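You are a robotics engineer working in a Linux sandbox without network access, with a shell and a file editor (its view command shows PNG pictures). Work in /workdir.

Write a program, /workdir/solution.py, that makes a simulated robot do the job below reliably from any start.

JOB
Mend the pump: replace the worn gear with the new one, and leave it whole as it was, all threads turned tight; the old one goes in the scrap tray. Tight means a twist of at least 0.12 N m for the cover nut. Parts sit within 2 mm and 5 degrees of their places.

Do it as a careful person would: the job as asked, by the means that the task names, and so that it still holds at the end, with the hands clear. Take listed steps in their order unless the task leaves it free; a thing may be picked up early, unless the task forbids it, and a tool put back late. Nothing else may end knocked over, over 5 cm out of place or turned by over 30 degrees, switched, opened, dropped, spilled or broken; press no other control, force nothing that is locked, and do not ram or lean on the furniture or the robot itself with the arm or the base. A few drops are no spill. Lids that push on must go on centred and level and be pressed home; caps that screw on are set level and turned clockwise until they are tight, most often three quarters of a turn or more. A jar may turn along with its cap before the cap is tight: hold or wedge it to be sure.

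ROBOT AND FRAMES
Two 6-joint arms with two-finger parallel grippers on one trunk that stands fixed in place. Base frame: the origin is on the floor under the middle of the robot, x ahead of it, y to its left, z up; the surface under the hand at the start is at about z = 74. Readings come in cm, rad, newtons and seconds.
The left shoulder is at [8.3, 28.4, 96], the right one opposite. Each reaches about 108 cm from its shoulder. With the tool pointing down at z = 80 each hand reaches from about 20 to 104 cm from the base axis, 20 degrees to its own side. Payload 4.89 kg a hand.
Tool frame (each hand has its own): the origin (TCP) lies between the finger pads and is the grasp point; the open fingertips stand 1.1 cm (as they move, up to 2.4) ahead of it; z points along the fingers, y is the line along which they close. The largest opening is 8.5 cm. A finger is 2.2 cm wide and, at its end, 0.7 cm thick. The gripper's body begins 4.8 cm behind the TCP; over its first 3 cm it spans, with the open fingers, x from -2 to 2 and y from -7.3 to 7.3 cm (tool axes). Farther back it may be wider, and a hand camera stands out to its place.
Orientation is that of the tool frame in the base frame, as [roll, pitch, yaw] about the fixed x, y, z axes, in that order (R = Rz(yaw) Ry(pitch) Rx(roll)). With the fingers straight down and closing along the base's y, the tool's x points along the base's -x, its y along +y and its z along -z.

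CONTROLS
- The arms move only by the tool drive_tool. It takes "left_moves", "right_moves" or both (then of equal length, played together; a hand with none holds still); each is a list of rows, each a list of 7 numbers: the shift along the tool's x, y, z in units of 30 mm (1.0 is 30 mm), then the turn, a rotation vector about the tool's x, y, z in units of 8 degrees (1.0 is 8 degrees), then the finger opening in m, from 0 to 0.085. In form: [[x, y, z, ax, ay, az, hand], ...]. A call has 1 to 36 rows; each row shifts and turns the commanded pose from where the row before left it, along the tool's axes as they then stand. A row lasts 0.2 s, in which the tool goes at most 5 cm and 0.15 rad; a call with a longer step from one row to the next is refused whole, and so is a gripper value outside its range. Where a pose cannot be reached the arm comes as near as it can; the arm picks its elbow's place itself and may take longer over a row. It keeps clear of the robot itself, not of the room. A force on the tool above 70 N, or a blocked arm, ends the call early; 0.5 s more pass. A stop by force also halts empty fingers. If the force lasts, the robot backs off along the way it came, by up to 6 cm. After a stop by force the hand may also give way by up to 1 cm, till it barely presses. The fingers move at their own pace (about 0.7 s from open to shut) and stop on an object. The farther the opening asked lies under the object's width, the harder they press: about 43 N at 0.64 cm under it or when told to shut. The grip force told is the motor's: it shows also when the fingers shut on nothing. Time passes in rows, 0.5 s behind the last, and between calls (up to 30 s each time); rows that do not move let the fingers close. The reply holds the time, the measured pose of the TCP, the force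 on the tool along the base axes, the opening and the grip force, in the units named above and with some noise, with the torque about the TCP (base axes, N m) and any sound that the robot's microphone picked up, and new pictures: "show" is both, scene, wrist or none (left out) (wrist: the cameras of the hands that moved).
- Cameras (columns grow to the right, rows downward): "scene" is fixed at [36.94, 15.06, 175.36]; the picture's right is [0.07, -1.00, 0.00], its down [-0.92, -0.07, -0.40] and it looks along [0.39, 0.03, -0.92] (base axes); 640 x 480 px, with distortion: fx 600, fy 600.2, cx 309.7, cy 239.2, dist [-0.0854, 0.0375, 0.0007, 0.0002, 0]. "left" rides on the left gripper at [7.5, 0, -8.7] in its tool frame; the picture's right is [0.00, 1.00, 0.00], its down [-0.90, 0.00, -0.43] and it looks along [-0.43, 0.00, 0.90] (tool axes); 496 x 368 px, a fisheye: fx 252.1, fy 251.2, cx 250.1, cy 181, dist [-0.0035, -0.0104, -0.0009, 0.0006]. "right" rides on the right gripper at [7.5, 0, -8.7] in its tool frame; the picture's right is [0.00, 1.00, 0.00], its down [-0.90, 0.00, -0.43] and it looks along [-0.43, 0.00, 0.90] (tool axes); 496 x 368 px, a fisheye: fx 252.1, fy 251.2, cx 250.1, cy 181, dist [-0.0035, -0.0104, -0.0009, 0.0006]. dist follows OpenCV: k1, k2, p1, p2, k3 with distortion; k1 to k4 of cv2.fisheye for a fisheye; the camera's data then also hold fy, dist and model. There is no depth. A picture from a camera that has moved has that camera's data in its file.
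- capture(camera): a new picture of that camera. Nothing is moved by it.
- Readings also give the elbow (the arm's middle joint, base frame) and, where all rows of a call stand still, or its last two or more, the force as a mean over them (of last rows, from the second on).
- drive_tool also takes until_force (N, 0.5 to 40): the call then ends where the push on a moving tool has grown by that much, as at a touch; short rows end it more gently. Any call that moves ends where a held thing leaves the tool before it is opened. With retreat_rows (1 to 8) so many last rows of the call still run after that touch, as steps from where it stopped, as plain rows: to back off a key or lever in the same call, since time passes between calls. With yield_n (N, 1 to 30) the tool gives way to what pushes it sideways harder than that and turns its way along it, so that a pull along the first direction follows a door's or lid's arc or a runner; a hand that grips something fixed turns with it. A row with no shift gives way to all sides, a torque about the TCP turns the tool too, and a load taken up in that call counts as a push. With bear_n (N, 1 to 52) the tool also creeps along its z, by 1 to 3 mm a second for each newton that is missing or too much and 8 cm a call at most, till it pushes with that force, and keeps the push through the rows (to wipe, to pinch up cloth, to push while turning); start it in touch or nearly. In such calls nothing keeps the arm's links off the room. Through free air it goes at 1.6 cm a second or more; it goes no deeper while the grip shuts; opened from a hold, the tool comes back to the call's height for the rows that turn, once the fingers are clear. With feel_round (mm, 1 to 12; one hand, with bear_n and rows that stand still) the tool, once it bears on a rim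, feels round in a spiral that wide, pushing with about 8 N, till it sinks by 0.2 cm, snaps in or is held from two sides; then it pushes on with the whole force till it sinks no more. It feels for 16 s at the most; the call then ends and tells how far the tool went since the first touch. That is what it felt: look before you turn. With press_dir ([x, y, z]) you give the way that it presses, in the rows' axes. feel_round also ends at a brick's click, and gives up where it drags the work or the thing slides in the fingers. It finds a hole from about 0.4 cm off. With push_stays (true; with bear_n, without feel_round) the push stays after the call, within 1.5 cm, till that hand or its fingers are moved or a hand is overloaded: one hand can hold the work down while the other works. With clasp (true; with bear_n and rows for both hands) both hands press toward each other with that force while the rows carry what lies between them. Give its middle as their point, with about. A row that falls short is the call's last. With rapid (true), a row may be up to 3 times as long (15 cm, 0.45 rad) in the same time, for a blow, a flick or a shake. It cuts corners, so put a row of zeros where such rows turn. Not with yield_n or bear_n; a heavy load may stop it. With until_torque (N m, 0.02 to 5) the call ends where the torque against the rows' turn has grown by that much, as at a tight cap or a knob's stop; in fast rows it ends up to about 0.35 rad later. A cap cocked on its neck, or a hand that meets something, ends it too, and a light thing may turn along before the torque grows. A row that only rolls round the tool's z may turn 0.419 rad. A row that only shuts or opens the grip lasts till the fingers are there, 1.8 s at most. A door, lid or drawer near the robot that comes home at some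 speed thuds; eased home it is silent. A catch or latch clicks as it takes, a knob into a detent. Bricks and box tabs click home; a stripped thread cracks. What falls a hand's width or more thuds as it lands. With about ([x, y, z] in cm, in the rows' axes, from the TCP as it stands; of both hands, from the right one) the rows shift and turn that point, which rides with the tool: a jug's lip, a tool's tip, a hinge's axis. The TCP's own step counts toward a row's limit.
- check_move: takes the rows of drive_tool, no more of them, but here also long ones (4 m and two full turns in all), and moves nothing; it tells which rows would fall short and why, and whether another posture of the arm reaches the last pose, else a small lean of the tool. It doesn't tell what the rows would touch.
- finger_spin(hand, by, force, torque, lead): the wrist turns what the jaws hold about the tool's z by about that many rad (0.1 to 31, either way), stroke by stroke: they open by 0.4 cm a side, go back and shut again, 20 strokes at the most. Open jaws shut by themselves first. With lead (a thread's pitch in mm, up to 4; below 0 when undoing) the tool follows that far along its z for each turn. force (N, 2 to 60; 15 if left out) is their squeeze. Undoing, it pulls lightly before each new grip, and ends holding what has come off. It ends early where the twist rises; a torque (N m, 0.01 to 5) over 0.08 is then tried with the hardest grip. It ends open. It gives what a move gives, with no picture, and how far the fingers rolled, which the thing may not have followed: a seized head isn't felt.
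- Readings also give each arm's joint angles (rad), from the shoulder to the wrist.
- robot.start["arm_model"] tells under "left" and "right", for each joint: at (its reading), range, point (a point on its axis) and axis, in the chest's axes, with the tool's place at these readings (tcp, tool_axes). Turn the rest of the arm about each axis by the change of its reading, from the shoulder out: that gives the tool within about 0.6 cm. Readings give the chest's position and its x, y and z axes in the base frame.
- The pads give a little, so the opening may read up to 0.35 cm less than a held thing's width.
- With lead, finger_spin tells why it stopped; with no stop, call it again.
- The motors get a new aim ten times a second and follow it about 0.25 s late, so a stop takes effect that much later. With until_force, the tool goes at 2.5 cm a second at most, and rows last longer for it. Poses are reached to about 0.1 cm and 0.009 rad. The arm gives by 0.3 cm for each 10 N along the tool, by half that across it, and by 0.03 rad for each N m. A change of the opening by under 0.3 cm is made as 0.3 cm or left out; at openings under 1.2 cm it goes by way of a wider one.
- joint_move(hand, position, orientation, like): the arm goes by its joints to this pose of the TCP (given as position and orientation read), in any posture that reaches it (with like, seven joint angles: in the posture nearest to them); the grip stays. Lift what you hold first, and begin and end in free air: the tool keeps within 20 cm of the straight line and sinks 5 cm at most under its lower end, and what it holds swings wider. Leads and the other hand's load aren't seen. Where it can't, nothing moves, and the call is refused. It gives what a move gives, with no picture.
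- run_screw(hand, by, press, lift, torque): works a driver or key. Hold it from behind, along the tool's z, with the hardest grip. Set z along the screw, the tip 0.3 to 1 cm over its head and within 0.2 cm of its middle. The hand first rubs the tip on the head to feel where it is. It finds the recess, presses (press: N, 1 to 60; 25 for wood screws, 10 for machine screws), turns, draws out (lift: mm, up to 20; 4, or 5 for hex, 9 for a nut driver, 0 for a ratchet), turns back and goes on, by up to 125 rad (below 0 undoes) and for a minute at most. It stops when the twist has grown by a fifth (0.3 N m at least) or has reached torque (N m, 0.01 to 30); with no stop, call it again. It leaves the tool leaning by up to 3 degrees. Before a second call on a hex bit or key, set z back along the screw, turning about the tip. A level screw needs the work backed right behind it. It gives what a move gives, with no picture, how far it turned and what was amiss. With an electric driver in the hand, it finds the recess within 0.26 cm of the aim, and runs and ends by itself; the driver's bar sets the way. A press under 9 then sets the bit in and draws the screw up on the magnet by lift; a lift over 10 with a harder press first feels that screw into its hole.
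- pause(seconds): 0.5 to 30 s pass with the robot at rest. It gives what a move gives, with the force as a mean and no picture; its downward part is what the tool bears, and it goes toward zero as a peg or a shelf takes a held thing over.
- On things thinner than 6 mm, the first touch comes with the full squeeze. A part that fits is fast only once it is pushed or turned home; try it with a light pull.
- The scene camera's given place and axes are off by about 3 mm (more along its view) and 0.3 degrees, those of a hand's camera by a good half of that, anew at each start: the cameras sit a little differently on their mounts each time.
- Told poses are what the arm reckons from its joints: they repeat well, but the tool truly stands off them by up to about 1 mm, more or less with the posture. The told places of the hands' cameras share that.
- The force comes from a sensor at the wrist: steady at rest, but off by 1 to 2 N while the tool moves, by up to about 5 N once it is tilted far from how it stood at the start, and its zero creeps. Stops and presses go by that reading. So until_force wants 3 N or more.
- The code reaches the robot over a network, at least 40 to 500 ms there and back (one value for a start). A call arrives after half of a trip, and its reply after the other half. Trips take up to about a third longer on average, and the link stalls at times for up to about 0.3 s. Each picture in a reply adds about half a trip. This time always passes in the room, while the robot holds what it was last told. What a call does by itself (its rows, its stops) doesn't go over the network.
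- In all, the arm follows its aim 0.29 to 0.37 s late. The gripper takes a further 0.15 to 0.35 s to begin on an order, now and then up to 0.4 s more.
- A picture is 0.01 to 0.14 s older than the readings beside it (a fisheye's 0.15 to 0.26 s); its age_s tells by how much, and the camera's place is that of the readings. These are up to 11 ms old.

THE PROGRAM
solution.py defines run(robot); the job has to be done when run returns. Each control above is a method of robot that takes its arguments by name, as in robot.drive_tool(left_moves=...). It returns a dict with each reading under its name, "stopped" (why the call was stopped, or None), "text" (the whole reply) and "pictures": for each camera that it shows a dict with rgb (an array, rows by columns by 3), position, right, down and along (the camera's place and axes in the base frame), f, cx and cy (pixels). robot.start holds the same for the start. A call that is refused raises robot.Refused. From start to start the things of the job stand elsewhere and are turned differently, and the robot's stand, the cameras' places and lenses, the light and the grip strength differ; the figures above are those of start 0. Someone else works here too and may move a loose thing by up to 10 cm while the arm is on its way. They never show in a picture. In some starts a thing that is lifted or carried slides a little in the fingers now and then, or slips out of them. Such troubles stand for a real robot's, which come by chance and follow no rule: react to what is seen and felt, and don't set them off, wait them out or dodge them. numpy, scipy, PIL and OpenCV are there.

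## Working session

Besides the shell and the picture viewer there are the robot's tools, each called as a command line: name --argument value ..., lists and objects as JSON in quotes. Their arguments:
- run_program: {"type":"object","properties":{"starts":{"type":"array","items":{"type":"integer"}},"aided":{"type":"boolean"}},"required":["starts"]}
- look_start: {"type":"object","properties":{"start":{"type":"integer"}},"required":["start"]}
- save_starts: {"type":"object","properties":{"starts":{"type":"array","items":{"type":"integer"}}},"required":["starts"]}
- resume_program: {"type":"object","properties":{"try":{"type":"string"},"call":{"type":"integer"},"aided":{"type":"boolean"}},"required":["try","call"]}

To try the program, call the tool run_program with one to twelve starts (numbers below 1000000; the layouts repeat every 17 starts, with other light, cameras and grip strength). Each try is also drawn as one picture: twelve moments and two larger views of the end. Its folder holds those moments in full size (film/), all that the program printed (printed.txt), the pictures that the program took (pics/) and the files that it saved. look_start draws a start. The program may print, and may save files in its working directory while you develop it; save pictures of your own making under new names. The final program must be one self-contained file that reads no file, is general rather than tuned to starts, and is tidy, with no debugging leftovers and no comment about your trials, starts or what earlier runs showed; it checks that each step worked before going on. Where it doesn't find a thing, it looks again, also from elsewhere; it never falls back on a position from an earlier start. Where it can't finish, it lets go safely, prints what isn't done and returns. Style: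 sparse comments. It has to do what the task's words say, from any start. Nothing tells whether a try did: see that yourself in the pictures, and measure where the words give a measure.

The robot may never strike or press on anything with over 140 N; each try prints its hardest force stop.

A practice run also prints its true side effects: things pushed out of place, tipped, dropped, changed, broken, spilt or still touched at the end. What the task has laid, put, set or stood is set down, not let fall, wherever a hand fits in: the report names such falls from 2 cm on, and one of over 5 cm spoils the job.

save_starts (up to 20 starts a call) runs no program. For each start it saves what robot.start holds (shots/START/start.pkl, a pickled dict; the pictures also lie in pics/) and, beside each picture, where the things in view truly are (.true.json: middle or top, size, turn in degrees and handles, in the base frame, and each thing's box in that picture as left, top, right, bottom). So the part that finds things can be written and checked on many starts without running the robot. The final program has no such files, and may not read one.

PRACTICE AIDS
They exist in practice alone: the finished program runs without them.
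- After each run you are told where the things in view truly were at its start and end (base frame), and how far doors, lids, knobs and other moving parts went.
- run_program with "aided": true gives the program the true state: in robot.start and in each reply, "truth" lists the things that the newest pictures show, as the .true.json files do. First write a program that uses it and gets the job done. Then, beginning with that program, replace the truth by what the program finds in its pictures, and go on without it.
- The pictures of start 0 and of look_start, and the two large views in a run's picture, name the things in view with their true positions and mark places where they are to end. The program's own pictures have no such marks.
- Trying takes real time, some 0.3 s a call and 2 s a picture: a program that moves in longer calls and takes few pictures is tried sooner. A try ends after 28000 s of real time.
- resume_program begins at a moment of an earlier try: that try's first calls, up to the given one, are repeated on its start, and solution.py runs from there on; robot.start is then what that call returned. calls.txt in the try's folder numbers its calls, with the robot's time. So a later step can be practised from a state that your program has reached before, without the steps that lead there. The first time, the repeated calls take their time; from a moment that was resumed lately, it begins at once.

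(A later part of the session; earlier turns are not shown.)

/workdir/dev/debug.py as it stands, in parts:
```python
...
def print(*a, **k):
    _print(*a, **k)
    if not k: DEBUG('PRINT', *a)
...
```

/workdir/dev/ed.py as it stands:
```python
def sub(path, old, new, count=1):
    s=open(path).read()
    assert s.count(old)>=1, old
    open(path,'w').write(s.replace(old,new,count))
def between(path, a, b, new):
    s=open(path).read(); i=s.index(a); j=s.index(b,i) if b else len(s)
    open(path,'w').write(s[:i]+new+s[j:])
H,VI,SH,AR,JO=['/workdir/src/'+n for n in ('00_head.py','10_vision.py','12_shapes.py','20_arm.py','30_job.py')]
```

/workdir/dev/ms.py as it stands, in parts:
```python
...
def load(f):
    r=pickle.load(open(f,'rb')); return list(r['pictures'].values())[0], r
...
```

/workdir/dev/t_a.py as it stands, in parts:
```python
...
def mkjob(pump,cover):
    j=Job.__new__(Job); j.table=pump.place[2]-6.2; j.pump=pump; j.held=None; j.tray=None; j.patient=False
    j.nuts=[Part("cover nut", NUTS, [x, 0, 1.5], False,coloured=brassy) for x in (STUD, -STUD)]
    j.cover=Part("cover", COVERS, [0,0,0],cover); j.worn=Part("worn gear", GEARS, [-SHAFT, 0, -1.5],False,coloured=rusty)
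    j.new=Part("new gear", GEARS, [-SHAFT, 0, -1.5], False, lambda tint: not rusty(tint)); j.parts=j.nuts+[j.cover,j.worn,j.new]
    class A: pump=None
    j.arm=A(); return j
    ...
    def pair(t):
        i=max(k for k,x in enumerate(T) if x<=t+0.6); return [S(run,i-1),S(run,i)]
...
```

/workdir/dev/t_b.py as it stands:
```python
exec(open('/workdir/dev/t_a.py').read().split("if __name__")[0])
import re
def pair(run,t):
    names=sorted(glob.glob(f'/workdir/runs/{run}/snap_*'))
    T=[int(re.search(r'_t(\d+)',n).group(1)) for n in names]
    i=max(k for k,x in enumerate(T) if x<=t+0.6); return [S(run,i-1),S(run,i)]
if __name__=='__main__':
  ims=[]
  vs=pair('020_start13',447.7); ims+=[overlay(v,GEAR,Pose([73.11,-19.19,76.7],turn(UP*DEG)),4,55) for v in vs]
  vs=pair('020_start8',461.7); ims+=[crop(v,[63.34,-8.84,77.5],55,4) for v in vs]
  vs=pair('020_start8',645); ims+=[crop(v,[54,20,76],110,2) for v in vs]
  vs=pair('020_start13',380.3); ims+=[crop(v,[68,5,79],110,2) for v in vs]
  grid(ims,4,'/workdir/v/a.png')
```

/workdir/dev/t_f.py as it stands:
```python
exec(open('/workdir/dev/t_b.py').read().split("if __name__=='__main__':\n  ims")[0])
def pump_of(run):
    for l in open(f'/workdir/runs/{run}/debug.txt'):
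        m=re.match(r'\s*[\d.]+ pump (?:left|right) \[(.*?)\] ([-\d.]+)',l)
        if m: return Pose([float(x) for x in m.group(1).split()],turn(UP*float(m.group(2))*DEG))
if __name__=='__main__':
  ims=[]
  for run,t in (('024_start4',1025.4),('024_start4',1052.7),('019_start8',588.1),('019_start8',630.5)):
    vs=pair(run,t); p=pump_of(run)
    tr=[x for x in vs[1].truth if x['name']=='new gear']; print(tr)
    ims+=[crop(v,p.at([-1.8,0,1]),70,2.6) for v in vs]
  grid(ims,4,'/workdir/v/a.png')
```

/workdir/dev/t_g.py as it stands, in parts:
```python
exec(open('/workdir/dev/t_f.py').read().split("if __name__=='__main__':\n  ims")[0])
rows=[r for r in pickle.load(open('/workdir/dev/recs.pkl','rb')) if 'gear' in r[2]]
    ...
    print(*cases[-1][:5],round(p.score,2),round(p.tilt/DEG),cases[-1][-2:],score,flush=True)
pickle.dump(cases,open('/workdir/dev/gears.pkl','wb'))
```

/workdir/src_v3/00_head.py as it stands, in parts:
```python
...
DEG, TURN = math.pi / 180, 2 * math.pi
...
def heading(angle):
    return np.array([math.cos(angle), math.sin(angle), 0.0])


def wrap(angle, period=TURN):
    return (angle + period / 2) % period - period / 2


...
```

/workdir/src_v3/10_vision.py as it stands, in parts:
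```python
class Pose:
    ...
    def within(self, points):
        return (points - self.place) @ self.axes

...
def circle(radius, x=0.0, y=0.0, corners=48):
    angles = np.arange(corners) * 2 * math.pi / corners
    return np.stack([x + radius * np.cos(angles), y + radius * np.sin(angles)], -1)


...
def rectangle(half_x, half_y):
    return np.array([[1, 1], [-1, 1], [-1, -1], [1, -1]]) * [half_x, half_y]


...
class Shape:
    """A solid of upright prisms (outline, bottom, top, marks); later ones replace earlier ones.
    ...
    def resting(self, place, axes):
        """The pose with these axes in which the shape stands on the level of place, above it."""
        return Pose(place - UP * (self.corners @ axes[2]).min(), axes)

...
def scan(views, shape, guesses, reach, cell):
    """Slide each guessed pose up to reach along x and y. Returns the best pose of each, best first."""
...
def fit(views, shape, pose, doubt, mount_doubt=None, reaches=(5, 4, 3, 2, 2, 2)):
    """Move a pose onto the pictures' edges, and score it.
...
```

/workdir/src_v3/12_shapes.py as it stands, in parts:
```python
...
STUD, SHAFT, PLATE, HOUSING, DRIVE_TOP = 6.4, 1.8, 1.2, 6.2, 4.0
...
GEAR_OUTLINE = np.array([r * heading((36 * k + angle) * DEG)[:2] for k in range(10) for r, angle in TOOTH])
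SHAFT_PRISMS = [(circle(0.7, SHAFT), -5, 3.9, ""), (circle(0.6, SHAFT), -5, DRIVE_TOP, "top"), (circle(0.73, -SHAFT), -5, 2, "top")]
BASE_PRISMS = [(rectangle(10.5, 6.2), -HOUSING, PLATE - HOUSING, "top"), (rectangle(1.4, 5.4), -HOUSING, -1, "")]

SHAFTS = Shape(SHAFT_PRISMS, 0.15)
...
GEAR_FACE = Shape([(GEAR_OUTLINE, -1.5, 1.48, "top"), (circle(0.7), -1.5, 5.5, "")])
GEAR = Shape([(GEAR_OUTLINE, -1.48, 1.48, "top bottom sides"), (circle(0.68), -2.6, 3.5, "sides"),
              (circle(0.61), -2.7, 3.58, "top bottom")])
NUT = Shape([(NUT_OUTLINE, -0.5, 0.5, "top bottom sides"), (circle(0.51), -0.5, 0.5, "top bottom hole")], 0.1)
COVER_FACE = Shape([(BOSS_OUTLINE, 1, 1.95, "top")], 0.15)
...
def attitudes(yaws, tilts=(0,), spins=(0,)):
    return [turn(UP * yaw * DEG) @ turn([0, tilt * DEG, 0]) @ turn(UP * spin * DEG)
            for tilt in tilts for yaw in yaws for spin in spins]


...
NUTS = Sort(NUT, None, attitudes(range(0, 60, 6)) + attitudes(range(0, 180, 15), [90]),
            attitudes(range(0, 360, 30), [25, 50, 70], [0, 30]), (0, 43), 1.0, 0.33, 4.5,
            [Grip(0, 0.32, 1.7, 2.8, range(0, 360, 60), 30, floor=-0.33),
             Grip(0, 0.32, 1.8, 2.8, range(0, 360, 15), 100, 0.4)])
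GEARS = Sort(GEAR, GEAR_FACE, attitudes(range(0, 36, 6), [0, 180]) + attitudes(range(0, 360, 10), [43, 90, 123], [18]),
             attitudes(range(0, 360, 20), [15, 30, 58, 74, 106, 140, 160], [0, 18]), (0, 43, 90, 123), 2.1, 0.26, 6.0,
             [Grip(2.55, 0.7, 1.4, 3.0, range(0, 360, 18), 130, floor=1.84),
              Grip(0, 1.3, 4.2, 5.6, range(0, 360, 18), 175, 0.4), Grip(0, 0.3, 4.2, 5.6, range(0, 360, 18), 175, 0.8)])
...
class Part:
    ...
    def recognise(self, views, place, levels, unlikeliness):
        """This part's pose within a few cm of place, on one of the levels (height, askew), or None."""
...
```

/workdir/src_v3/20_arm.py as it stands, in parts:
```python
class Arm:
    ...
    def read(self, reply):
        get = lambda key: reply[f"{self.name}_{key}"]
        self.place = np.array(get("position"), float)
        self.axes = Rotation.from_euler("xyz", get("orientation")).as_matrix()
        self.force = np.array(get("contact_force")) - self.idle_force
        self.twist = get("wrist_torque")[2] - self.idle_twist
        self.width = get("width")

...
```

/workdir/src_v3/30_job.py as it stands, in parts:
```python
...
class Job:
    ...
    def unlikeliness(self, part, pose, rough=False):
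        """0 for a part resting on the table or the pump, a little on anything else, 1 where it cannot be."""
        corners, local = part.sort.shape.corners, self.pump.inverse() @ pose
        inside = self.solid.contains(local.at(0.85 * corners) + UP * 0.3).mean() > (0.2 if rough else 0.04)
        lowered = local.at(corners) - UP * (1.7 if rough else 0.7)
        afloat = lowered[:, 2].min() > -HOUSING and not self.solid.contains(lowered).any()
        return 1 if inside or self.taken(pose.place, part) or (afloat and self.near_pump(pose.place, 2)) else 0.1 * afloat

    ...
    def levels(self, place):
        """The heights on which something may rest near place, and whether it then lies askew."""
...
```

```bash
cd /workdir && cat > dev/t_h.py <<'EOF'
exec(open('/workdir/dev/t_f.py').read().split("if __name__=='__main__':\n  ims")[0])
class Sub:
    def __init__(s,shape,f): s.shape,s.f,s.radius=shape,f,shape.radius
    def edges(s,eye):
        p,d=s.shape.edges(eye); k=s.f(p,d); return p[k],d[k]
subs={'sides':lambda p,d:np.abs(d[:,2])>.5,'rims':lambda p,d:np.abs(d[:,2])<.5,'shaft':lambda p,d:np.hypot(p[:,0],p[:,1])<1}
for ok,run,t,name,place,axes,score,c,tt in sorted(pickle.load(open('/workdir/dev/gears.pkl','rb')),key=lambda c:(c[0],c[6])):
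    vs=pair(run,t); p=Pose(place,axes)
    s={k:scan(vs,Sub(GEAR,f),[p],0,0.08)[0].score for k,f in subs.items()}
    per=[scan([v],GEAR,[p],0,0.08)[0].score for v in vs]
    sh=np.mean([scan(vs,GEAR,[Pose(place+0.3*heading(a*DEG),axes)],0,0.08)[0].score for a in range(0,360,45)])
    print(ok,run[1:3]+run[9:],t,round(score,2),round(p.tilt/DEG),{k:round(x,2) for k,x in s.items()},np.round(per,2),'sharp',round(score-sh,2))
EOF
python3 dev/t_h.py
```

```text
False 2013 2174.4 0.2 99 {'sides': 0.26, 'rims': 0.11, 'shaft': 0.15} [0.1 0.3] sharp 0.07
False 208 531.7 0.2 90 {'sides': 0.04, 'rims': 0.4, 'shaft': -0.1} [0.25 0.15] sharp 0.13
False 208 517.2 0.2 73 {'sides': -0.09, 'rims': 0.54, 'shaft': 0.03} [0.15 0.26] sharp 0.1
False 2013 2237.9 0.21 106 {'sides': 0.24, 'rims': 0.17, 'shaft': 0.15} [0.25 0.17] sharp 0.04
False 208 704.4 0.22 91 {'sides': 0.59, 'rims': -0.21, 'shaft': 0.16} [0.18 0.25] sharp 0.09
False 2013 709.8 0.22 104 {'sides': 0.22, 'rims': 0.22, 'shaft': 0.1} [0.2  0.24] sharp 0.06
False 244 1319.1 0.22 65 {'sides': -0.07, 'rims': 0.56, 'shaft': 0.03} [0.22 0.22] sharp 0.13
False 2013 1096.0 0.23 103 {'sides': 0.24, 'rims': 0.22, 'shaft': 0.11} [0.22 0.23] sharp 0.1
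False 208 721.9 0.23 85 {'sides': -0.02, 'rims': 0.49, 'shaft': -0.06} [0.23 0.22] sharp 0.06
False 198 677.0 0.23 79 {'sides': -0.08, 'rims': 0.59, 'shaft': -0.18} [0.23 0.23] sharp 0.11
False 2013 1136.6 0.23 98 {'sides': 0.18, 'rims': 0.29, 'shaft': 0.11} [0.17 0.29] sharp 0.08
False 2013 1732.8 0.23 89 {'sides': 0.08, 'rims': 0.4, 'shaft': -0.03} [0.23 0.23] sharp 0.05
False 244 1250.5 0.23 87 {'sides': 0.05, 'rims': 0.44, 'shaft': -0.05} [0.22 0.24] sharp 0.03
False 2413 1088.0 0.23 90 {'sides': -0.07, 'rims': 0.58, 'shaft': 0.09} [0.25 0.22] sharp 0.16
False 244 1184.9 0.24 120 {'sides': -0.01, 'rims': 0.51, 'shaft': -0.08} [0.27 0.2 ] sharp 0.06
False 208 494.2 0.24 110 {'sides': -0.09, 'rims': 0.56, 'shaft': 0.11} [0.2  0.28] sharp 0.18
False 198 686.7 0.24 91 {'sides': -0.06, 'rims': 0.62, 'shaft': 0.14} [0.23 0.25] sharp 0.16
False 244 1221.3 0.25 101 {'sides': -0.08, 'rims': 0.59, 'shaft': 0.13} [0.23 0.27] sharp 0.14
False 2013 647.9 0.26 99 {'sides': 0.01, 'rims': 0.54, 'shaft': -0.16} [0.24 0.28] sharp 0.13
False 244 1066.8 0.27 100 {'sides': -0.09, 'rims': 0.68, 'shaft': -0.17} [0.25 0.29] sharp 0.17
False 198 661.1 0.27 80 {'sides': -0.04, 'rims': 0.67, 'shaft': -0.16} [0.24 0.31] sharp 0.14
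False 2413 1035.2 0.29 96 {'sides': -0.07, 'rims': 0.65, 'shaft': -0.12} [0.31 0.27] sharp 0.14
False 2013 2458.5 0.31 85 {'sides': 0.12, 'rims': 0.54, 'shaft': -0.08} [0.32 0.3 ] sharp 0.12
False 2013 2473.8 0.31 87 {'sides': 0.11, 'rims': 0.55, 'shaft': -0.16} [0.32 0.31] sharp 0.14
True 2013 447.7 0.27 1 {'sides': 0.0, 'rims': 0.27, 'shaft': 0.24} [0.5  0.05] sharp 0.23
True 244 1025.4 0.31 41 {'sides': 0.26, 'rims': 0.32, 'shaft': 0.31} [0.34 0.29] sharp 0.25
True 198 475.3 0.32 54 {'sides': 0.46, 'rims': 0.18, 'shaft': 0.5} [0.34 0.3 ] sharp 0.17
True 198 744.9 0.35 46 {'sides': 0.51, 'rims': 0.22, 'shaft': 0.5} [0.4 0.3] sharp 0.22
True 208 366.1 0.38 90 {'sides': 0.5, 'rims': 0.22, 'shaft': 0.6} [0.34 0.41] sharp 0.17
True 2413 1137.5 0.38 125 {'sides': 0.47, 'rims': 0.28, 'shaft': 0.4} [0.34 0.41] sharp 0.22
True 208 591.3 0.38 45 {'sides': 0.58, 'rims': 0.23, 'shaft': 0.55} [0.35 0.41] sharp 0.25
True 2329 282.3 0.39 3 {'sides': 0.67, 'rims': 0.38, 'shaft': 0.45} [0.53 0.25] sharp 0.33
True 2413 775.6 0.39 90 {'sides': 0.5, 'rims': 0.28, 'shaft': 0.53} [0.33 0.46] sharp 0.18
True 208 773.1 0.4 44 {'sides': 0.34, 'rims': 0.41, 'shaft': 0.42} [0.5  0.31] sharp 0.29
True 2413 936.1 0.41 2 {'sides': 0.0, 'rims': 0.41, 'shaft': 0.5} [0.39 0.43] sharp 0.37
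True 2413 1251.3 0.42 89 {'sides': 0.58, 'rims': 0.25, 'shaft': 0.51} [0.43 0.4 ] sharp 0.21
True 2413 1306.6 0.43 43 {'sides': 0.48, 'rims': 0.38, 'shaft': 0.45} [0.38 0.47] sharp 0.28
True 208 409.7 0.43 44 {'sides': 0.66, 'rims': 0.27, 'shaft': 0.66} [0.46 0.4 ] sharp 0.29
True 244 945.8 0.43 45 {'sides': 0.47, 'rims': 0.37, 'shaft': 0.33} [0.42 0.43] sharp 0.28
True 208 461.7 0.45 2 {'sides': 0.0, 'rims': 0.45, 'shaft': 0.54} [0.45 0.46] sharp 0.41
True 2413 977.2 0.45 42 {'sides': 0.4, 'rims': 0.46, 'shaft': 0.56} [0.4 0.5] sharp 0.34
True 198 588.1 0.46 34 {'sides': 0.37, 'rims': 0.47, 'shaft': 0.42} [0.41 0.5 ] sharp 0.42
True 2413 1413.9 0.46 87 {'sides': 0.58, 'rims': 0.34, 'shaft': 0.38} [0.42 0.5 ] sharp 0.23
True 2413 1447.7 0.46 42 {'sides': 0.5, 'rims': 0.42, 'shaft': 0.5} [0.44 0.48] sharp 0.31
True 2413 862.8 0.46 47 {'sides': 0.56, 'rims': 0.39, 'shaft': 0.65} [0.47 0.45] sharp 0.34
True 2413 1226.7 0.46 90 {'sides': 0.59, 'rims': 0.33, 'shaft': 0.48} [0.55 0.38] sharp 0.23
True 208 553.2 0.48 94 {'sides': 0.59, 'rims': 0.35, 'shaft': 0.58} [0.52 0.45] sharp 0.23
True 244 909.2 0.54 93 {'sides': 0.65, 'rims': 0.43, 'shaft': 0.64} [0.46 0.62] sharp 0.31
True 208 645.0 0.61 88 {'sides': 0.6, 'rims': 0.62, 'shaft': 0.58} [0.62 0.6 ] sharp 0.36
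```

```bash
cd /workdir && python3 - <<'EOF'
exec(open('dev/ed.py').read())
sub(SH,'''BASE_PRISMS = [(rectangle(10.5, 6.2), -HOUSING, PLATE - HOUSING, "top"), (rectangle(1.4, 5.4), -HOUSING, -1, "")]
''','''BASE_PRISMS = ([(rectangle(10.5, 6.2), -HOUSING, PLATE - HOUSING, "top"), (rectangle(3.85, 4.35), -HOUSING, -4.2, "")]
               + [(circle(0.65, x * a, y * b), -HOUSING, top, "") for x, y, top in ((3, 3.6, -3.7), (9.2, 4.9, -4.6))
                  for a, b in product((-1, 1), repeat=2)] + [(rectangle(1.3, 5.1), -HOUSING, -0.8, "")])
''')
sub(SH,'''GEAR = Shape([(GEAR_OUTLINE, -1.48, 1.48, "top bottom sides"), (circle(0.68), -2.6, 3.5, "sides"),
              (circle(0.61), -2.7, 3.58, "top bottom")])
''','''# The shaft's edges count threefold: they tell a gear from other ribbed or square things.
GEAR = Shape([(GEAR_OUTLINE, -1.48, 1.48, "top bottom sides")]
             + 3 * [(circle(0.68), -2.6, 3.5, "sides"), (circle(0.61), -2.7, 3.58, "top bottom")])
''')
EOF
cat > dev/t_i.py <<'EOF'
exec(open('/workdir/dev/t_f.py').read().split("if __name__=='__main__':\n  ims")[0])
out=[]
def DEBUG(*a):
    if a[0]=='recognise': out.append(a[2])
rng=np.random.default_rng(0)
cases=sorted(pickle.load(open('/workdir/dev/gears.pkl','rb')),key=lambda c:(c[0],c[6]))
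for ok,run,t,name,place,axes,score,c,tt in cases[int(sys.argv[1])::2]:
    if not ok and score<0.235: continue
    vs=pair(run,t); j=mkjob(pump_of(run),False); part=j.new if name=='new gear' else j.worn
    if name=='worn gear' and not ok: j.patient=True
    at=place+np.r_[rng.uniform(-1.5,1.5,2),0]; t0=time.time()
    part.recognise(vs,at,j.levels(at),partial(j.unlikeliness,part))
    r=out[-1][0] if out[-1] else None
    print(ok,run[1:3]+run[9:],t,round(score,2),tt,'->',r and (float(r[0]),r[2],round(float(np.linalg.norm(r[1]-place)),1)),round(time.time()-t0),'s',flush=True)
EOF
(python3 dev/t_i.py 0 > /tmp/o0 & python3 dev/t_i.py 1 > /tmp/o1; wait); sort /tmp/o0 /tmp/o1
```

```text
False 198 661.1 0.27 None -> (0.18, 76, 2.2) 12 s
False 198 686.7 0.24 None -> (0.2, 73, 2.6) 12 s
False 2013 2458.5 0.31 None -> (0.21, 110, 2.0) 5 s
False 2013 2473.8 0.31 None -> (0.21, 90, 2.4) 5 s
False 2013 647.9 0.26 None -> (0.24, 90, 2.7) 5 s
False 208 494.2 0.24 None -> (0.18, 106, 3.6) 12 s
False 2413 1035.2 0.29 None -> (0.16, 90, 5.0) 11 s
False 244 1066.8 0.27 None -> (0.19, 108, 4.5) 11 s
False 244 1184.9 0.24 None -> (0.15, 90, 1.2) 2 s
False 244 1221.3 0.25 None -> (0.0, 123, 6.3) 2 s
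True 198 475.3 0.32 54 -> (0.38, 53, 0.2) 11 s
True 198 588.1 0.46 36 -> (0.19, 99, 3.0) 12 s
True 198 744.9 0.35 45 -> (0.37, 43, 0.2) 2 s
True 2013 447.7 0.27 0 -> (0.26, 0, 0.4) 2 s
True 208 366.1 0.38 90 -> (0.42, 90, 0.0) 1 s
True 208 409.7 0.43 45 -> (0.41, 43, 0.4) 1 s
True 208 461.7 0.45 0 -> (0.39, 180, 0.4) 1 s
True 208 553.2 0.48 90 -> (0.43, 90, 0.0) 1 s
True 208 591.3 0.38 45 -> (0.41, 43, 0.1) 1 s
True 208 645.0 0.61 90 -> (0.6, 90, 0.1) 1 s
True 208 773.1 0.4 44 -> (0.43, 43, 0.1) 1 s
True 2329 282.3 0.39 0 -> (0.27, 0, 0.4) 2 s
True 2413 1137.5 0.38 124 -> (0.34, 123, 0.3) 2 s
True 2413 1226.7 0.46 90 -> (0.45, 90, 0.2) 1 s
True 2413 1251.3 0.42 90 -> (0.4, 90, 0.3) 1 s
True 2413 1306.6 0.43 45 -> (0.42, 43, 0.1) 1 s
True 2413 1413.9 0.46 90 -> (0.42, 90, 0.3) 1 s
True 2413 1447.7 0.46 44 -> (0.44, 43, 0.1) 1 s
True 2413 775.6 0.39 90 -> (0.34, 90, 0.2) 2 s
True 2413 862.8 0.46 45 -> (0.46, 43, 0.4) 1 s
True 2413 936.1 0.41 0 -> (0.32, 0, 0.3) 2 s
True 2413 977.2 0.45 45 -> (0.41, 43, 0.2) 1 s
True 244 1025.4 0.31 42 -> (0.23, 60, 5.5) 12 s
True 244 909.2 0.54 90 -> (0.47, 90, 0.2) 1 s
True 244 945.8 0.43 45 -> (0.42, 43, 0.1) 1 s
```

```bash
cd /workdir && cat > dev/t_j.py <<'EOF'
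exec(open('/workdir/dev/t_f.py').read().split("if __name__=='__main__':\n  ims")[0])
cases=[c for c in pickle.load(open('/workdir/dev/gears.pkl','rb')) if c[0] and c[4][2]>79]
for ok,run,t,name,place,axes,score,c,tt in cases:
    vs=pair(run,t); j=mkjob(pump_of(run),False); part=j.new if name=='new gear' else j.worn
    p=fit(vs,GEAR,Pose(place,axes),[1,1,.5,.15,.15,.2],reaches=(3,2,2))[0]
    print(run,t,'true score',round(p.score,2),'unlike',j.unlikeliness(part,p),j.unlikeliness(part,p,True))
    for cell in (0.12,0.16):
      for ATT in (GEARS.askew,attitudes(range(0,360,15),[15,30,45,60,75,90,105,122,140,160],[0,12,24])):
        t0=time.time(); gs=[]
        for z in HOUSING+np.arange(-2.25,2.3,.75):
            gs+=scan(vs,GEAR,[GEAR.resting(np.append(place[:2],j.table+z),a) for a in ATT],3.5,cell)[:20]
        gs=[g for g in sorted(gs,key=best_first) if j.unlikeliness(part,g,True)<1]
        near=[(k,round(g.score,2),round(float(np.linalg.norm(g.place-place)),1),round(math.degrees(math.acos(g.axes[:,2]@axes[:,2])))) for k,g in enumerate(gs) if np.linalg.norm(g.place-place)<1 and g.axes[:,2]@axes[:,2]>.9][:3]
        print('   ',cell,len(ATT),'best',round(gs[0].score,2),'near',near,round(time.time()-t0))
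EOF
python3 dev/t_j.py
```

```text
019_start8 475.3 true score 0.37 unlike 0.0 0.0
    0.12 252 best 0.38 near [(0, 0.38, 0.1, 4), (1, 0.34, 0.2, 4), (2, 0.32, 1.0, 4)] 4
    0.12 720 best 0.35 near [(0, 0.35, 0.3, 9), (1, 0.34, 0.3, 7), (2, 0.34, 0.3, 9)] 10
    0.16 252 best 0.36 near [(0, 0.36, 0.1, 4), (1, 0.32, 0.3, 4), (2, 0.3, 1.0, 4)] 3
    0.16 720 best 0.32 near [(0, 0.32, 0.2, 9), (1, 0.31, 0.4, 9), (2, 0.31, 0.3, 7)] 9
019_start8 588.1 true score 0.45 unlike 0.0 0.0
    0.12 252 best 0.31 near [(5, 0.26, 0.4, 5), (13, 0.21, 0.7, 5), (15, 0.21, 0.7, 8)] 3
    0.12 720 best 0.36 near [(0, 0.36, 0.3, 4), (10, 0.29, 0.6, 4), (23, 0.25, 0.6, 13)] 10
    0.16 252 best 0.3 near [(6, 0.23, 0.4, 5), (31, 0.18, 0.7, 5)] 3
    0.16 720 best 0.31 near [(2, 0.3, 0.3, 4), (31, 0.23, 0.5, 4), (38, 0.22, 0.6, 11)] 9
024_start4 1025.4 true score 0.3 unlike 0.0 0.0
    0.12 252 best 0.24 near [(25, 0.19, 0.7, 14), (43, 0.19, 0.5, 17), (95, 0.17, 0.5, 20)] 4
    0.12 720 best 0.31 near [(3, 0.29, 0.3, 5), (7, 0.24, 0.5, 5), (17, 0.23, 0.6, 12)] 10
    0.16 252 best 0.22 near [(6, 0.21, 0.7, 14), (57, 0.18, 0.4, 17), (69, 0.17, 0.6, 12)] 3
    0.16 720 best 0.28 near [(3, 0.26, 0.4, 5), (12, 0.22, 0.5, 5), (16, 0.21, 0.6, 12)] 9
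```

```bash
cd /workdir && cat > dev/t_j.py <<'EOF'
exec(open('/workdir/dev/t_f.py').read().split("if __name__=='__main__':\n  ims")[0])
cases=[c for c in pickle.load(open('/workdir/dev/gears.pkl','rb')) if c[0] and c[4][2]>79]
for ok,run,t,name,place,axes,score,c,tt in cases[1:]:
    vs=pair(run,t); j=mkjob(pump_of(run),False); part=j.new if name=='new gear' else j.worn
    ATT=attitudes(range(0,360,15),[15,30,45,60,75,90,105,122,140,160],[0,12,24]); gs=[]
    for z in HOUSING+np.arange(-2.25,2.3,.75):
        gs+=scan(vs,GEAR,[GEAR.resting(np.append(place[:2],j.table+z),a) for a in ATT],3.5,.12)[:20]
    for g in [g for g in sorted(gs,key=best_first) if j.unlikeliness(part,g,True)<1][:10]:
        t0=time.time(); f=fit(vs,GEAR,g,[1, 1, 0.5, 0.15, 0.15, 0.2],reaches=(6,4,4,3,3,2,2))[0]
        print(round(g.score,2),j.pump.within(g.place),round(g.tilt/DEG),'->',round(f.score,2),j.pump.within(f.place),round(f.tilt/DEG),j.unlikeliness(part,f),round(time.time()-t0,2))
    print()
EOF
python3 dev/t_j.py
```

```text
0.36 [-1.7   0.1   0.39] 30 -> 0.43 [-1.77  0.08  0.67] 34 0.0 0.05
0.32 [-0.02  1.42  0.96] 105 -> 0.27 [0.08 1.48 0.53] 97 1 0.06
0.31 [-0.02  1.42  0.93] 105 -> 0.26 [0.08 1.49 0.5 ] 97 1 0.06
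0.3 [-0.02  1.42  0.93] 105 -> 0.22 [0.07 1.46 0.57] 99 1 0.05
0.3 [-0.26  1.42  1.68] 105 -> 0.21 [-0.12  1.47  1.17] 101 0.0 0.05
0.3 [-0.02  1.42 -0.13] 90 -> 0.22 [-0.1   1.41 -0.24] 96 1 0.06
0.3 [-0.02  1.42 -0.1 ] 90 -> 0.24 [-0.03  1.4  -0.39] 96 1 0.06
0.29 [0.22 1.3  0.18] 105 -> 0.25 [0.23 1.44 0.04] 97 1 0.06
0.29 [ 0.1   1.42 -0.13] 90 -> 0.26 [ 0.2   1.44 -0.01] 96 1 0.06
0.29 [0.1  1.3  0.18] 105 -> 0.25 [0.08 1.48 0.46] 97 1 0.05

0.31 [ 0.05  1.42 -0.13] 90 -> 0.23 [ 0.03  1.48 -0.1 ] 89 1 0.05
0.3 [ 0.05  1.42 -0.1 ] 90 -> 0.25 [ 0.03  1.48 -0.09] 89 1 0.05
0.29 [ 0.05  1.42 -0.13] 90 -> 0.24 [ 0.04  1.48 -0.13] 89 1 0.05
0.29 [-1.87 -0.15  1.07] 45 -> 0.3 [-1.87 -0.04  0.75] 42 0.0 0.06
0.26 [0.29 1.3  2.9 ] 90 -> 0.23 [0.41 1.41 2.93] 89 0.0 0.05
0.24 [ 0.29 -0.86  1.68] 105 -> 0.2 [ 0.25 -0.8   1.84] 107 0.0 0.05
0.24 [-4.03 -3.15  0.96] 75 -> 0.19 [-4.   -3.09  0.97] 79 0.0 0.06
0.24 [-1.87 -0.27  0.32] 45 -> 0.3 [-1.88 -0.04  0.74] 42 0.0 0.06
0.24 [0.29 1.3  2.15] 90 -> 0.21 [0.3  1.42 2.18] 89 0.0 0.05
0.24 [ 0.29 -0.86  1.71] 105 -> 0.19 [ 0.39 -0.78  1.91] 107 0.0 0.05
```

```bash
cd /workdir && cat > dev/t_k.py <<'EOF'
exec(open('/workdir/dev/t_f.py').read().split("if __name__=='__main__':\n  ims")[0])
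import copy
def yel(v,k):
    w=copy.copy(v); y=v.image[...,1]-v.image[...,2]; w.image=np.dstack([y,y,k*v.image[...,1]]); return w
rows=[r for r in pickle.load(open('/workdir/dev/recs.pkl','rb')) if r[2]=='cover nut' and r[-1]<1.2]
seen=[]
for run,t,name,score,place,tilt,yaw,d in rows:
    if any(run==a and np.linalg.norm(place-b)<0.7 for a,b in seen) or score>.6: continue
    seen.append((run,place)); vs=pair(run,t); out=[]
    for ws in (vs,[yel(v,0) for v in vs],[yel(v,.3) for v in vs]):
        level=place[2]-(0.85 if tilt>60 else .5)
        gs=scan(ws,NUT,[NUT.resting(np.append(place[:2],level),a) for a in NUTS.attitudes],5,.08)
        good=[g for g in gs if np.linalg.norm(g.place-place)<1]; bad=[g for g in gs if np.linalg.norm(g.place-place)>=1.5]
        f=fit(ws,NUT,good[0],[1, 1, 0.5, 0.15, 0.15, 0.2],reaches=(3,3,2,2))[0] if good else None
        out.append((good and (round(good[0].score,2),round(good[0].tilt/DEG),round(f.score,2)),bad and round(bad[0].score,2)))
    print(run,t,tilt,*out)
EOF
python3 dev/t_k.py
```

```text
019_start13 303.0 22 ((0.69, 0, 0.45), 0.47) ((0.71, 0, 0.62), []) ((0.77, 0, 0.58), [])
019_start8 123.2 4 ((0.75, 0, 0.69), 0.46) ((0.62, 0, 0.42), []) ((0.74, 0, 0.43), [])
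019_start8 355.1 6 ((0.77, 0, 0.61), 0.43) ((0.65, 0, 0.48), []) ((0.76, 0, 0.5), [])
019_start8 362.8 4 ((0.74, 0, 0.6), 0.4) ((0.68, 0, 0.46), 0.31) ((0.75, 0, 0.46), 0.31)
020_start13 140.9 0 ((0.81, 0, 0.66), 0.49) ((0.62, 0, 0.44), []) ((0.76, 0, 0.44), [])
020_start13 268.6 18 ((0.66, 0, 0.41), 0.56) ((0.68, 0, 0.56), []) ((0.75, 0, 0.53), [])
020_start8 234.2 0 ((0.81, 0, 0.63), 0.55) ((0.65, 0, 0.42), []) ((0.77, 0, 0.46), 0.36)
023_start29 377.1 0 ((0.8, 0, 0.53), []) ((0.7, 0, 0.58), []) ((0.83, 0, 0.58), [])
023_start29 485.8 0 ((0.78, 0, 0.48), []) ((0.74, 0, 0.57), []) ((0.8, 0, 0.56), [])
024_start13 138.8 0 ((0.71, 0, 0.45), 0.5) ((0.72, 0, 0.59), []) ((0.78, 0, 0.55), [])
024_start13 268.3 90 ((0.46, 90, 0.38), 0.52) ((0.68, 90, 0.54), 0.25) ((0.65, 90, 0.5), 0.3)
024_start13 355.3 73 ((0.37, 90, 0.3), 0.43) ((0.53, 90, 0.46), []) ((0.51, 0, 0.36), 0.26)
024_start13 1609.8 0 ((0.8, 0, 0.57), []) ((0.74, 0, 0.58), []) ((0.81, 0, 0.58), [])
024_start13 1745.3 0 ((0.79, 0, 0.56), 0.42) ((0.73, 0, 0.54), []) ((0.8, 0, 0.54), [])
024_start3 257.1 0 ((0.79, 0, 0.58), 0.55) ((0.64, 0, 0.48), []) ((0.78, 0, 0.44), [])
024_start4 289.0 0 ((0.69, 0, 0.46), 0.54) ((0.72, 0, 0.59), []) ((0.77, 0, 0.54), [])
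```

```bash
cd /workdir && cat > dev/t_k.py <<'EOF'
exec(open('/workdir/dev/t_f.py').read().split("if __name__=='__main__':\n  ims")[0])
import copy
def yel(v,k):
    w=copy.copy(v); y=v.image[...,1]-v.image[...,2]; w.image=np.dstack([y,y,k*v.image[...,1]]); return w
rows=[r for r in pickle.load(open('/workdir/dev/recs.pkl','rb')) if r[2]=='cover nut' and r[-1]<1.2]
seen=[]
for run,t,name,score,place,tilt,yaw,d in rows:
    if any(run==a and np.linalg.norm(place-b)<0.7 for a,b in seen): continue
    seen.append((run,place)); vs=pair(run,t); out=[]
    for ws in (vs,[yel(v,0) for v in vs],[yel(v,.2) for v in vs]):
        level=place[2]-(0.85 if tilt>60 else .5)
        g=scan(ws,NUT,[NUT.resting(np.append(place[:2],level),a) for a in NUTS.attitudes],.5,.08)[0]
        f=fit(ws,NUT,g,[1, 1, 0.15, 0, 0, 0.2],reaches=(3,2,2))[0]
        h=fit(ws,NUT,f,[1, 1, 0.5, 0.15, 0.15, 0.2],reaches=(3,3,2,2))[0]
        out.append((f,h))
    print(run[1:3]+run[9:],t,tilt,*[((f.place-out[0][0].place).round(2),round(wrap(f.yaw-out[0][0].yaw,60*DEG)/DEG,1),round(f.score,2),round(h.score,2),round(h.tilt/DEG)) for f,h in out])
EOF
python3 dev/t_k.py | sed 's/array//g; s/  */ /g'
```

```text
1913 141.5 0 (([0., 0., 0.]), 0.0, 0.62, 0.64, 4) (([-0.13, -0.02, -0.05]), 2.0, 0.44, 0.44, 4) (([-0.11, -0.04, -0.03]), 0.4, 0.47, 0.44, 5)
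1913 181.4 0 (([0., 0., 0.]), 0.0, 0.62, 0.66, 6) (([-0.01, 0.03, 0.01]), -4.0, 0.55, 0.57, 2) (([-0. , 0.02, 0.02]), -0.3, 0.56, 0.57, 3)
1913 303.0 22 (([0., 0., 0.]), 0.0, 0.45, 0.46, 4) (([0.05, 0.01, 0.01]), -2.1, 0.58, 0.58, 3) (([0.05, 0.01, 0.01]), -2.0, 0.55, 0.56, 3)
198 123.2 4 (([0., 0., 0.]), 0.0, 0.54, 0.7, 7) (([-0.08, 0.04, -0.02]), 0.8, 0.42, 0.43, 6) (([-0.11, 0.07, -0.02]), 0.1, 0.41, 0.43, 6)
198 147.1 7 (([0., 0., 0.]), 0.0, 0.64, 0.67, 5) (([ 0.07, -0.05, -0.04]), 3.2, 0.49, 0.5, 5) (([ 0.05, -0.02, -0.03]), -1.8, 0.53, 0.5, 4)
198 227.1 0 (([0., 0., 0.]), 0.0, 0.63, 0.63, 2) (([ 0.02, -0. , -0.02]), 2.3, 0.59, 0.59, 6) (([ 0.02, -0.01, -0.03]), -1.5, 0.58, 0.61, 6)
198 332.3 5 (([0., 0., 0.]), 0.0, 0.61, 0.67, 6) (([ 0.05, -0.04, -0. ]), -1.7, 0.5, 0.48, 8) (([ 0.02, -0.05, -0.01]), -1.4, 0.49, 0.47, 8)
198 355.1 6 (([0., 0., 0.]), 0.0, 0.56, 0.61, 7) (([ 0.04, -0.05, -0. ]), -0.2, 0.46, 0.49, 4) (([ 0.03, -0.06, -0. ]), -1.0, 0.48, 0.51, 3)
198 362.8 4 (([0., 0., 0.]), 0.0, 0.52, 0.6, 6) (([-0.07, -0.06, -0.01]), -1.2, 0.45, 0.46, 6) (([-0.04, -0.05, -0.01]), -0.9, 0.46, 0.46, 6)
2013 140.9 0 (([0., 0., 0.]), 0.0, 0.62, 0.65, 1) (([-0.16, -0.08, -0.01]), -5.6, 0.43, 0.44, 3) (([-0.15, -0.11, -0.03]), -5.4, 0.42, 0.4, 6)
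2013 268.6 18 (([0., 0., 0.]), 0.0, 0.41, 0.42, 1) (([0.02, 0.05, 0.09]), 2.0, 0.56, 0.56, 4) (([0.01, 0.05, 0.09]), 1.8, 0.53, 0.54, 3)
208 123.8 0 (([0., 0., 0.]), 0.0, 0.62, 0.65, 4) (([ 0.02, -0.08, -0.05]), -1.9, 0.48, 0.46, 5) (([ 0.01, -0.08, -0.05]), -1.1, 0.49, 0.46, 4)
208 234.2 0 (([0., 0., 0.]), 0.0, 0.6, 0.63, 4) (([-0.09, -0.01, -0.02]), -6.7, 0.45, 0.45, 3) (([-0.1 , 0.01, -0. ]), 1.4, 0.46, 0.46, 3)
2327 423.4 0 (([0., 0., 0.]), 0.0, 0.7, 0.71, 1) (([ 0.01, -0. , 0.04]), 1.6, 0.69, 0.7, 2) (([ 0.01, -0. , 0.03]), 1.6, 0.7, 0.71, 2)
2327 547.9 0 (([0., 0., 0.]), 0.0, 0.68, 0.68, 1) (([-0.01, -0.02, -0.05]), -0.7, 0.69, 0.69, 5) (([-0. , -0.01, -0.04]), -0.6, 0.69, 0.7, 5)
2329 377.1 0 (([0., 0., 0.]), 0.0, 0.54, 0.52, 2) (([ 0.04, -0.05, 0.04]), -3.7, 0.59, 0.58, 4) (([ 0.03, -0.05, 0.03]), -3.9, 0.6, 0.57, 4)
2329 485.8 0 (([0., 0., 0.]), 0.0, 0.48, 0.46, 2) (([ 0.02, -0.01, 0.01]), 1.6, 0.6, 0.57, 4) (([ 0.02, -0.01, 0. ]), 1.6, 0.6, 0.56, 4)
2413 138.8 0 (([0., 0., 0.]), 0.0, 0.46, 0.46, 0) (([-0.03, 0.04, 0.06]), -0.6, 0.58, 0.59, 4) (([-0.03, 0.04, 0.06]), -0.7, 0.55, 0.56, 4)
2413 268.3 90 (([0., 0., 0.]), 0.0, 0.38, 0.38, 86) (([-0.01, -0.04, -0.03]), -5.4, 0.58, 0.54, 86) (([-0.02, -0.04, -0.03]), -5.4, 0.56, 0.53, 86)
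2413 355.3 73 (([0., 0., 0.]), 0.0, 0.31, 0.31, 89) (([-0.09, -0.06, -0.01]), -23.2, 0.45, 0.46, 87) (([-0.08, -0.07, -0.03]), -23.7, 0.43, 0.45, 88)
2413 1609.8 0 (([0., 0., 0.]), 0.0, 0.57, 0.57, 1) (([-0. , 0.01, -0.02]), -0.1, 0.57, 0.57, 4) (([-0. , 0.01, -0.02]), -0.1, 0.57, 0.58, 4)
2413 1745.3 0 (([0., 0., 0.]), 0.0, 0.55, 0.56, 4) (([-0.01, 0.02, -0.01]), -3.5, 0.54, 0.54, 4) (([-0.02, 0.02, -0.02]), 0.3, 0.54, 0.54, 2)
243 134.0 0 (([0., 0., 0.]), 0.0, 0.72, 0.74, 6) (([ 0.01, -0.01, 0.01]), -5.5, 0.52, 0.53, 7) (([ 0.02, -0. , 0.01]), -3.5, 0.56, 0.54, 5)
243 257.1 0 (([0., 0., 0.]), 0.0, 0.59, 0.59, 3) (([ 0.04, 0.14, -0.05]), -0.6, 0.47, 0.47, 4) (([-0.05, 0.12, -0.05]), -0.0, 0.44, 0.45, 4)
244 153.0 0 (([0., 0., 0.]), 0.0, 0.72, 0.71, 1) (([ 0.05, -0.07, -0.04]), 0.0, 0.56, 0.57, 6) (([ 0.05, -0.05, -0.02]), -0.3, 0.59, 0.58, 5)
244 289.0 0 (([0., 0., 0.]), 0.0, 0.47, 0.46, 2) (([ 0.02, -0.06, -0.03]), -0.6, 0.58, 0.59, 2) (([ 0.02, -0.05, -0.03]), -1.0, 0.55, 0.56, 3)
247 158.8 0 (([0., 0., 0.]), 0.0, 0.64, 0.64, 4) (([-0.02, 0.01, -0.03]), 2.5, 0.56, 0.56, 3) (([-0.02, 0.01, -0.03]), 2.4, 0.57, 0.56, 3)
```

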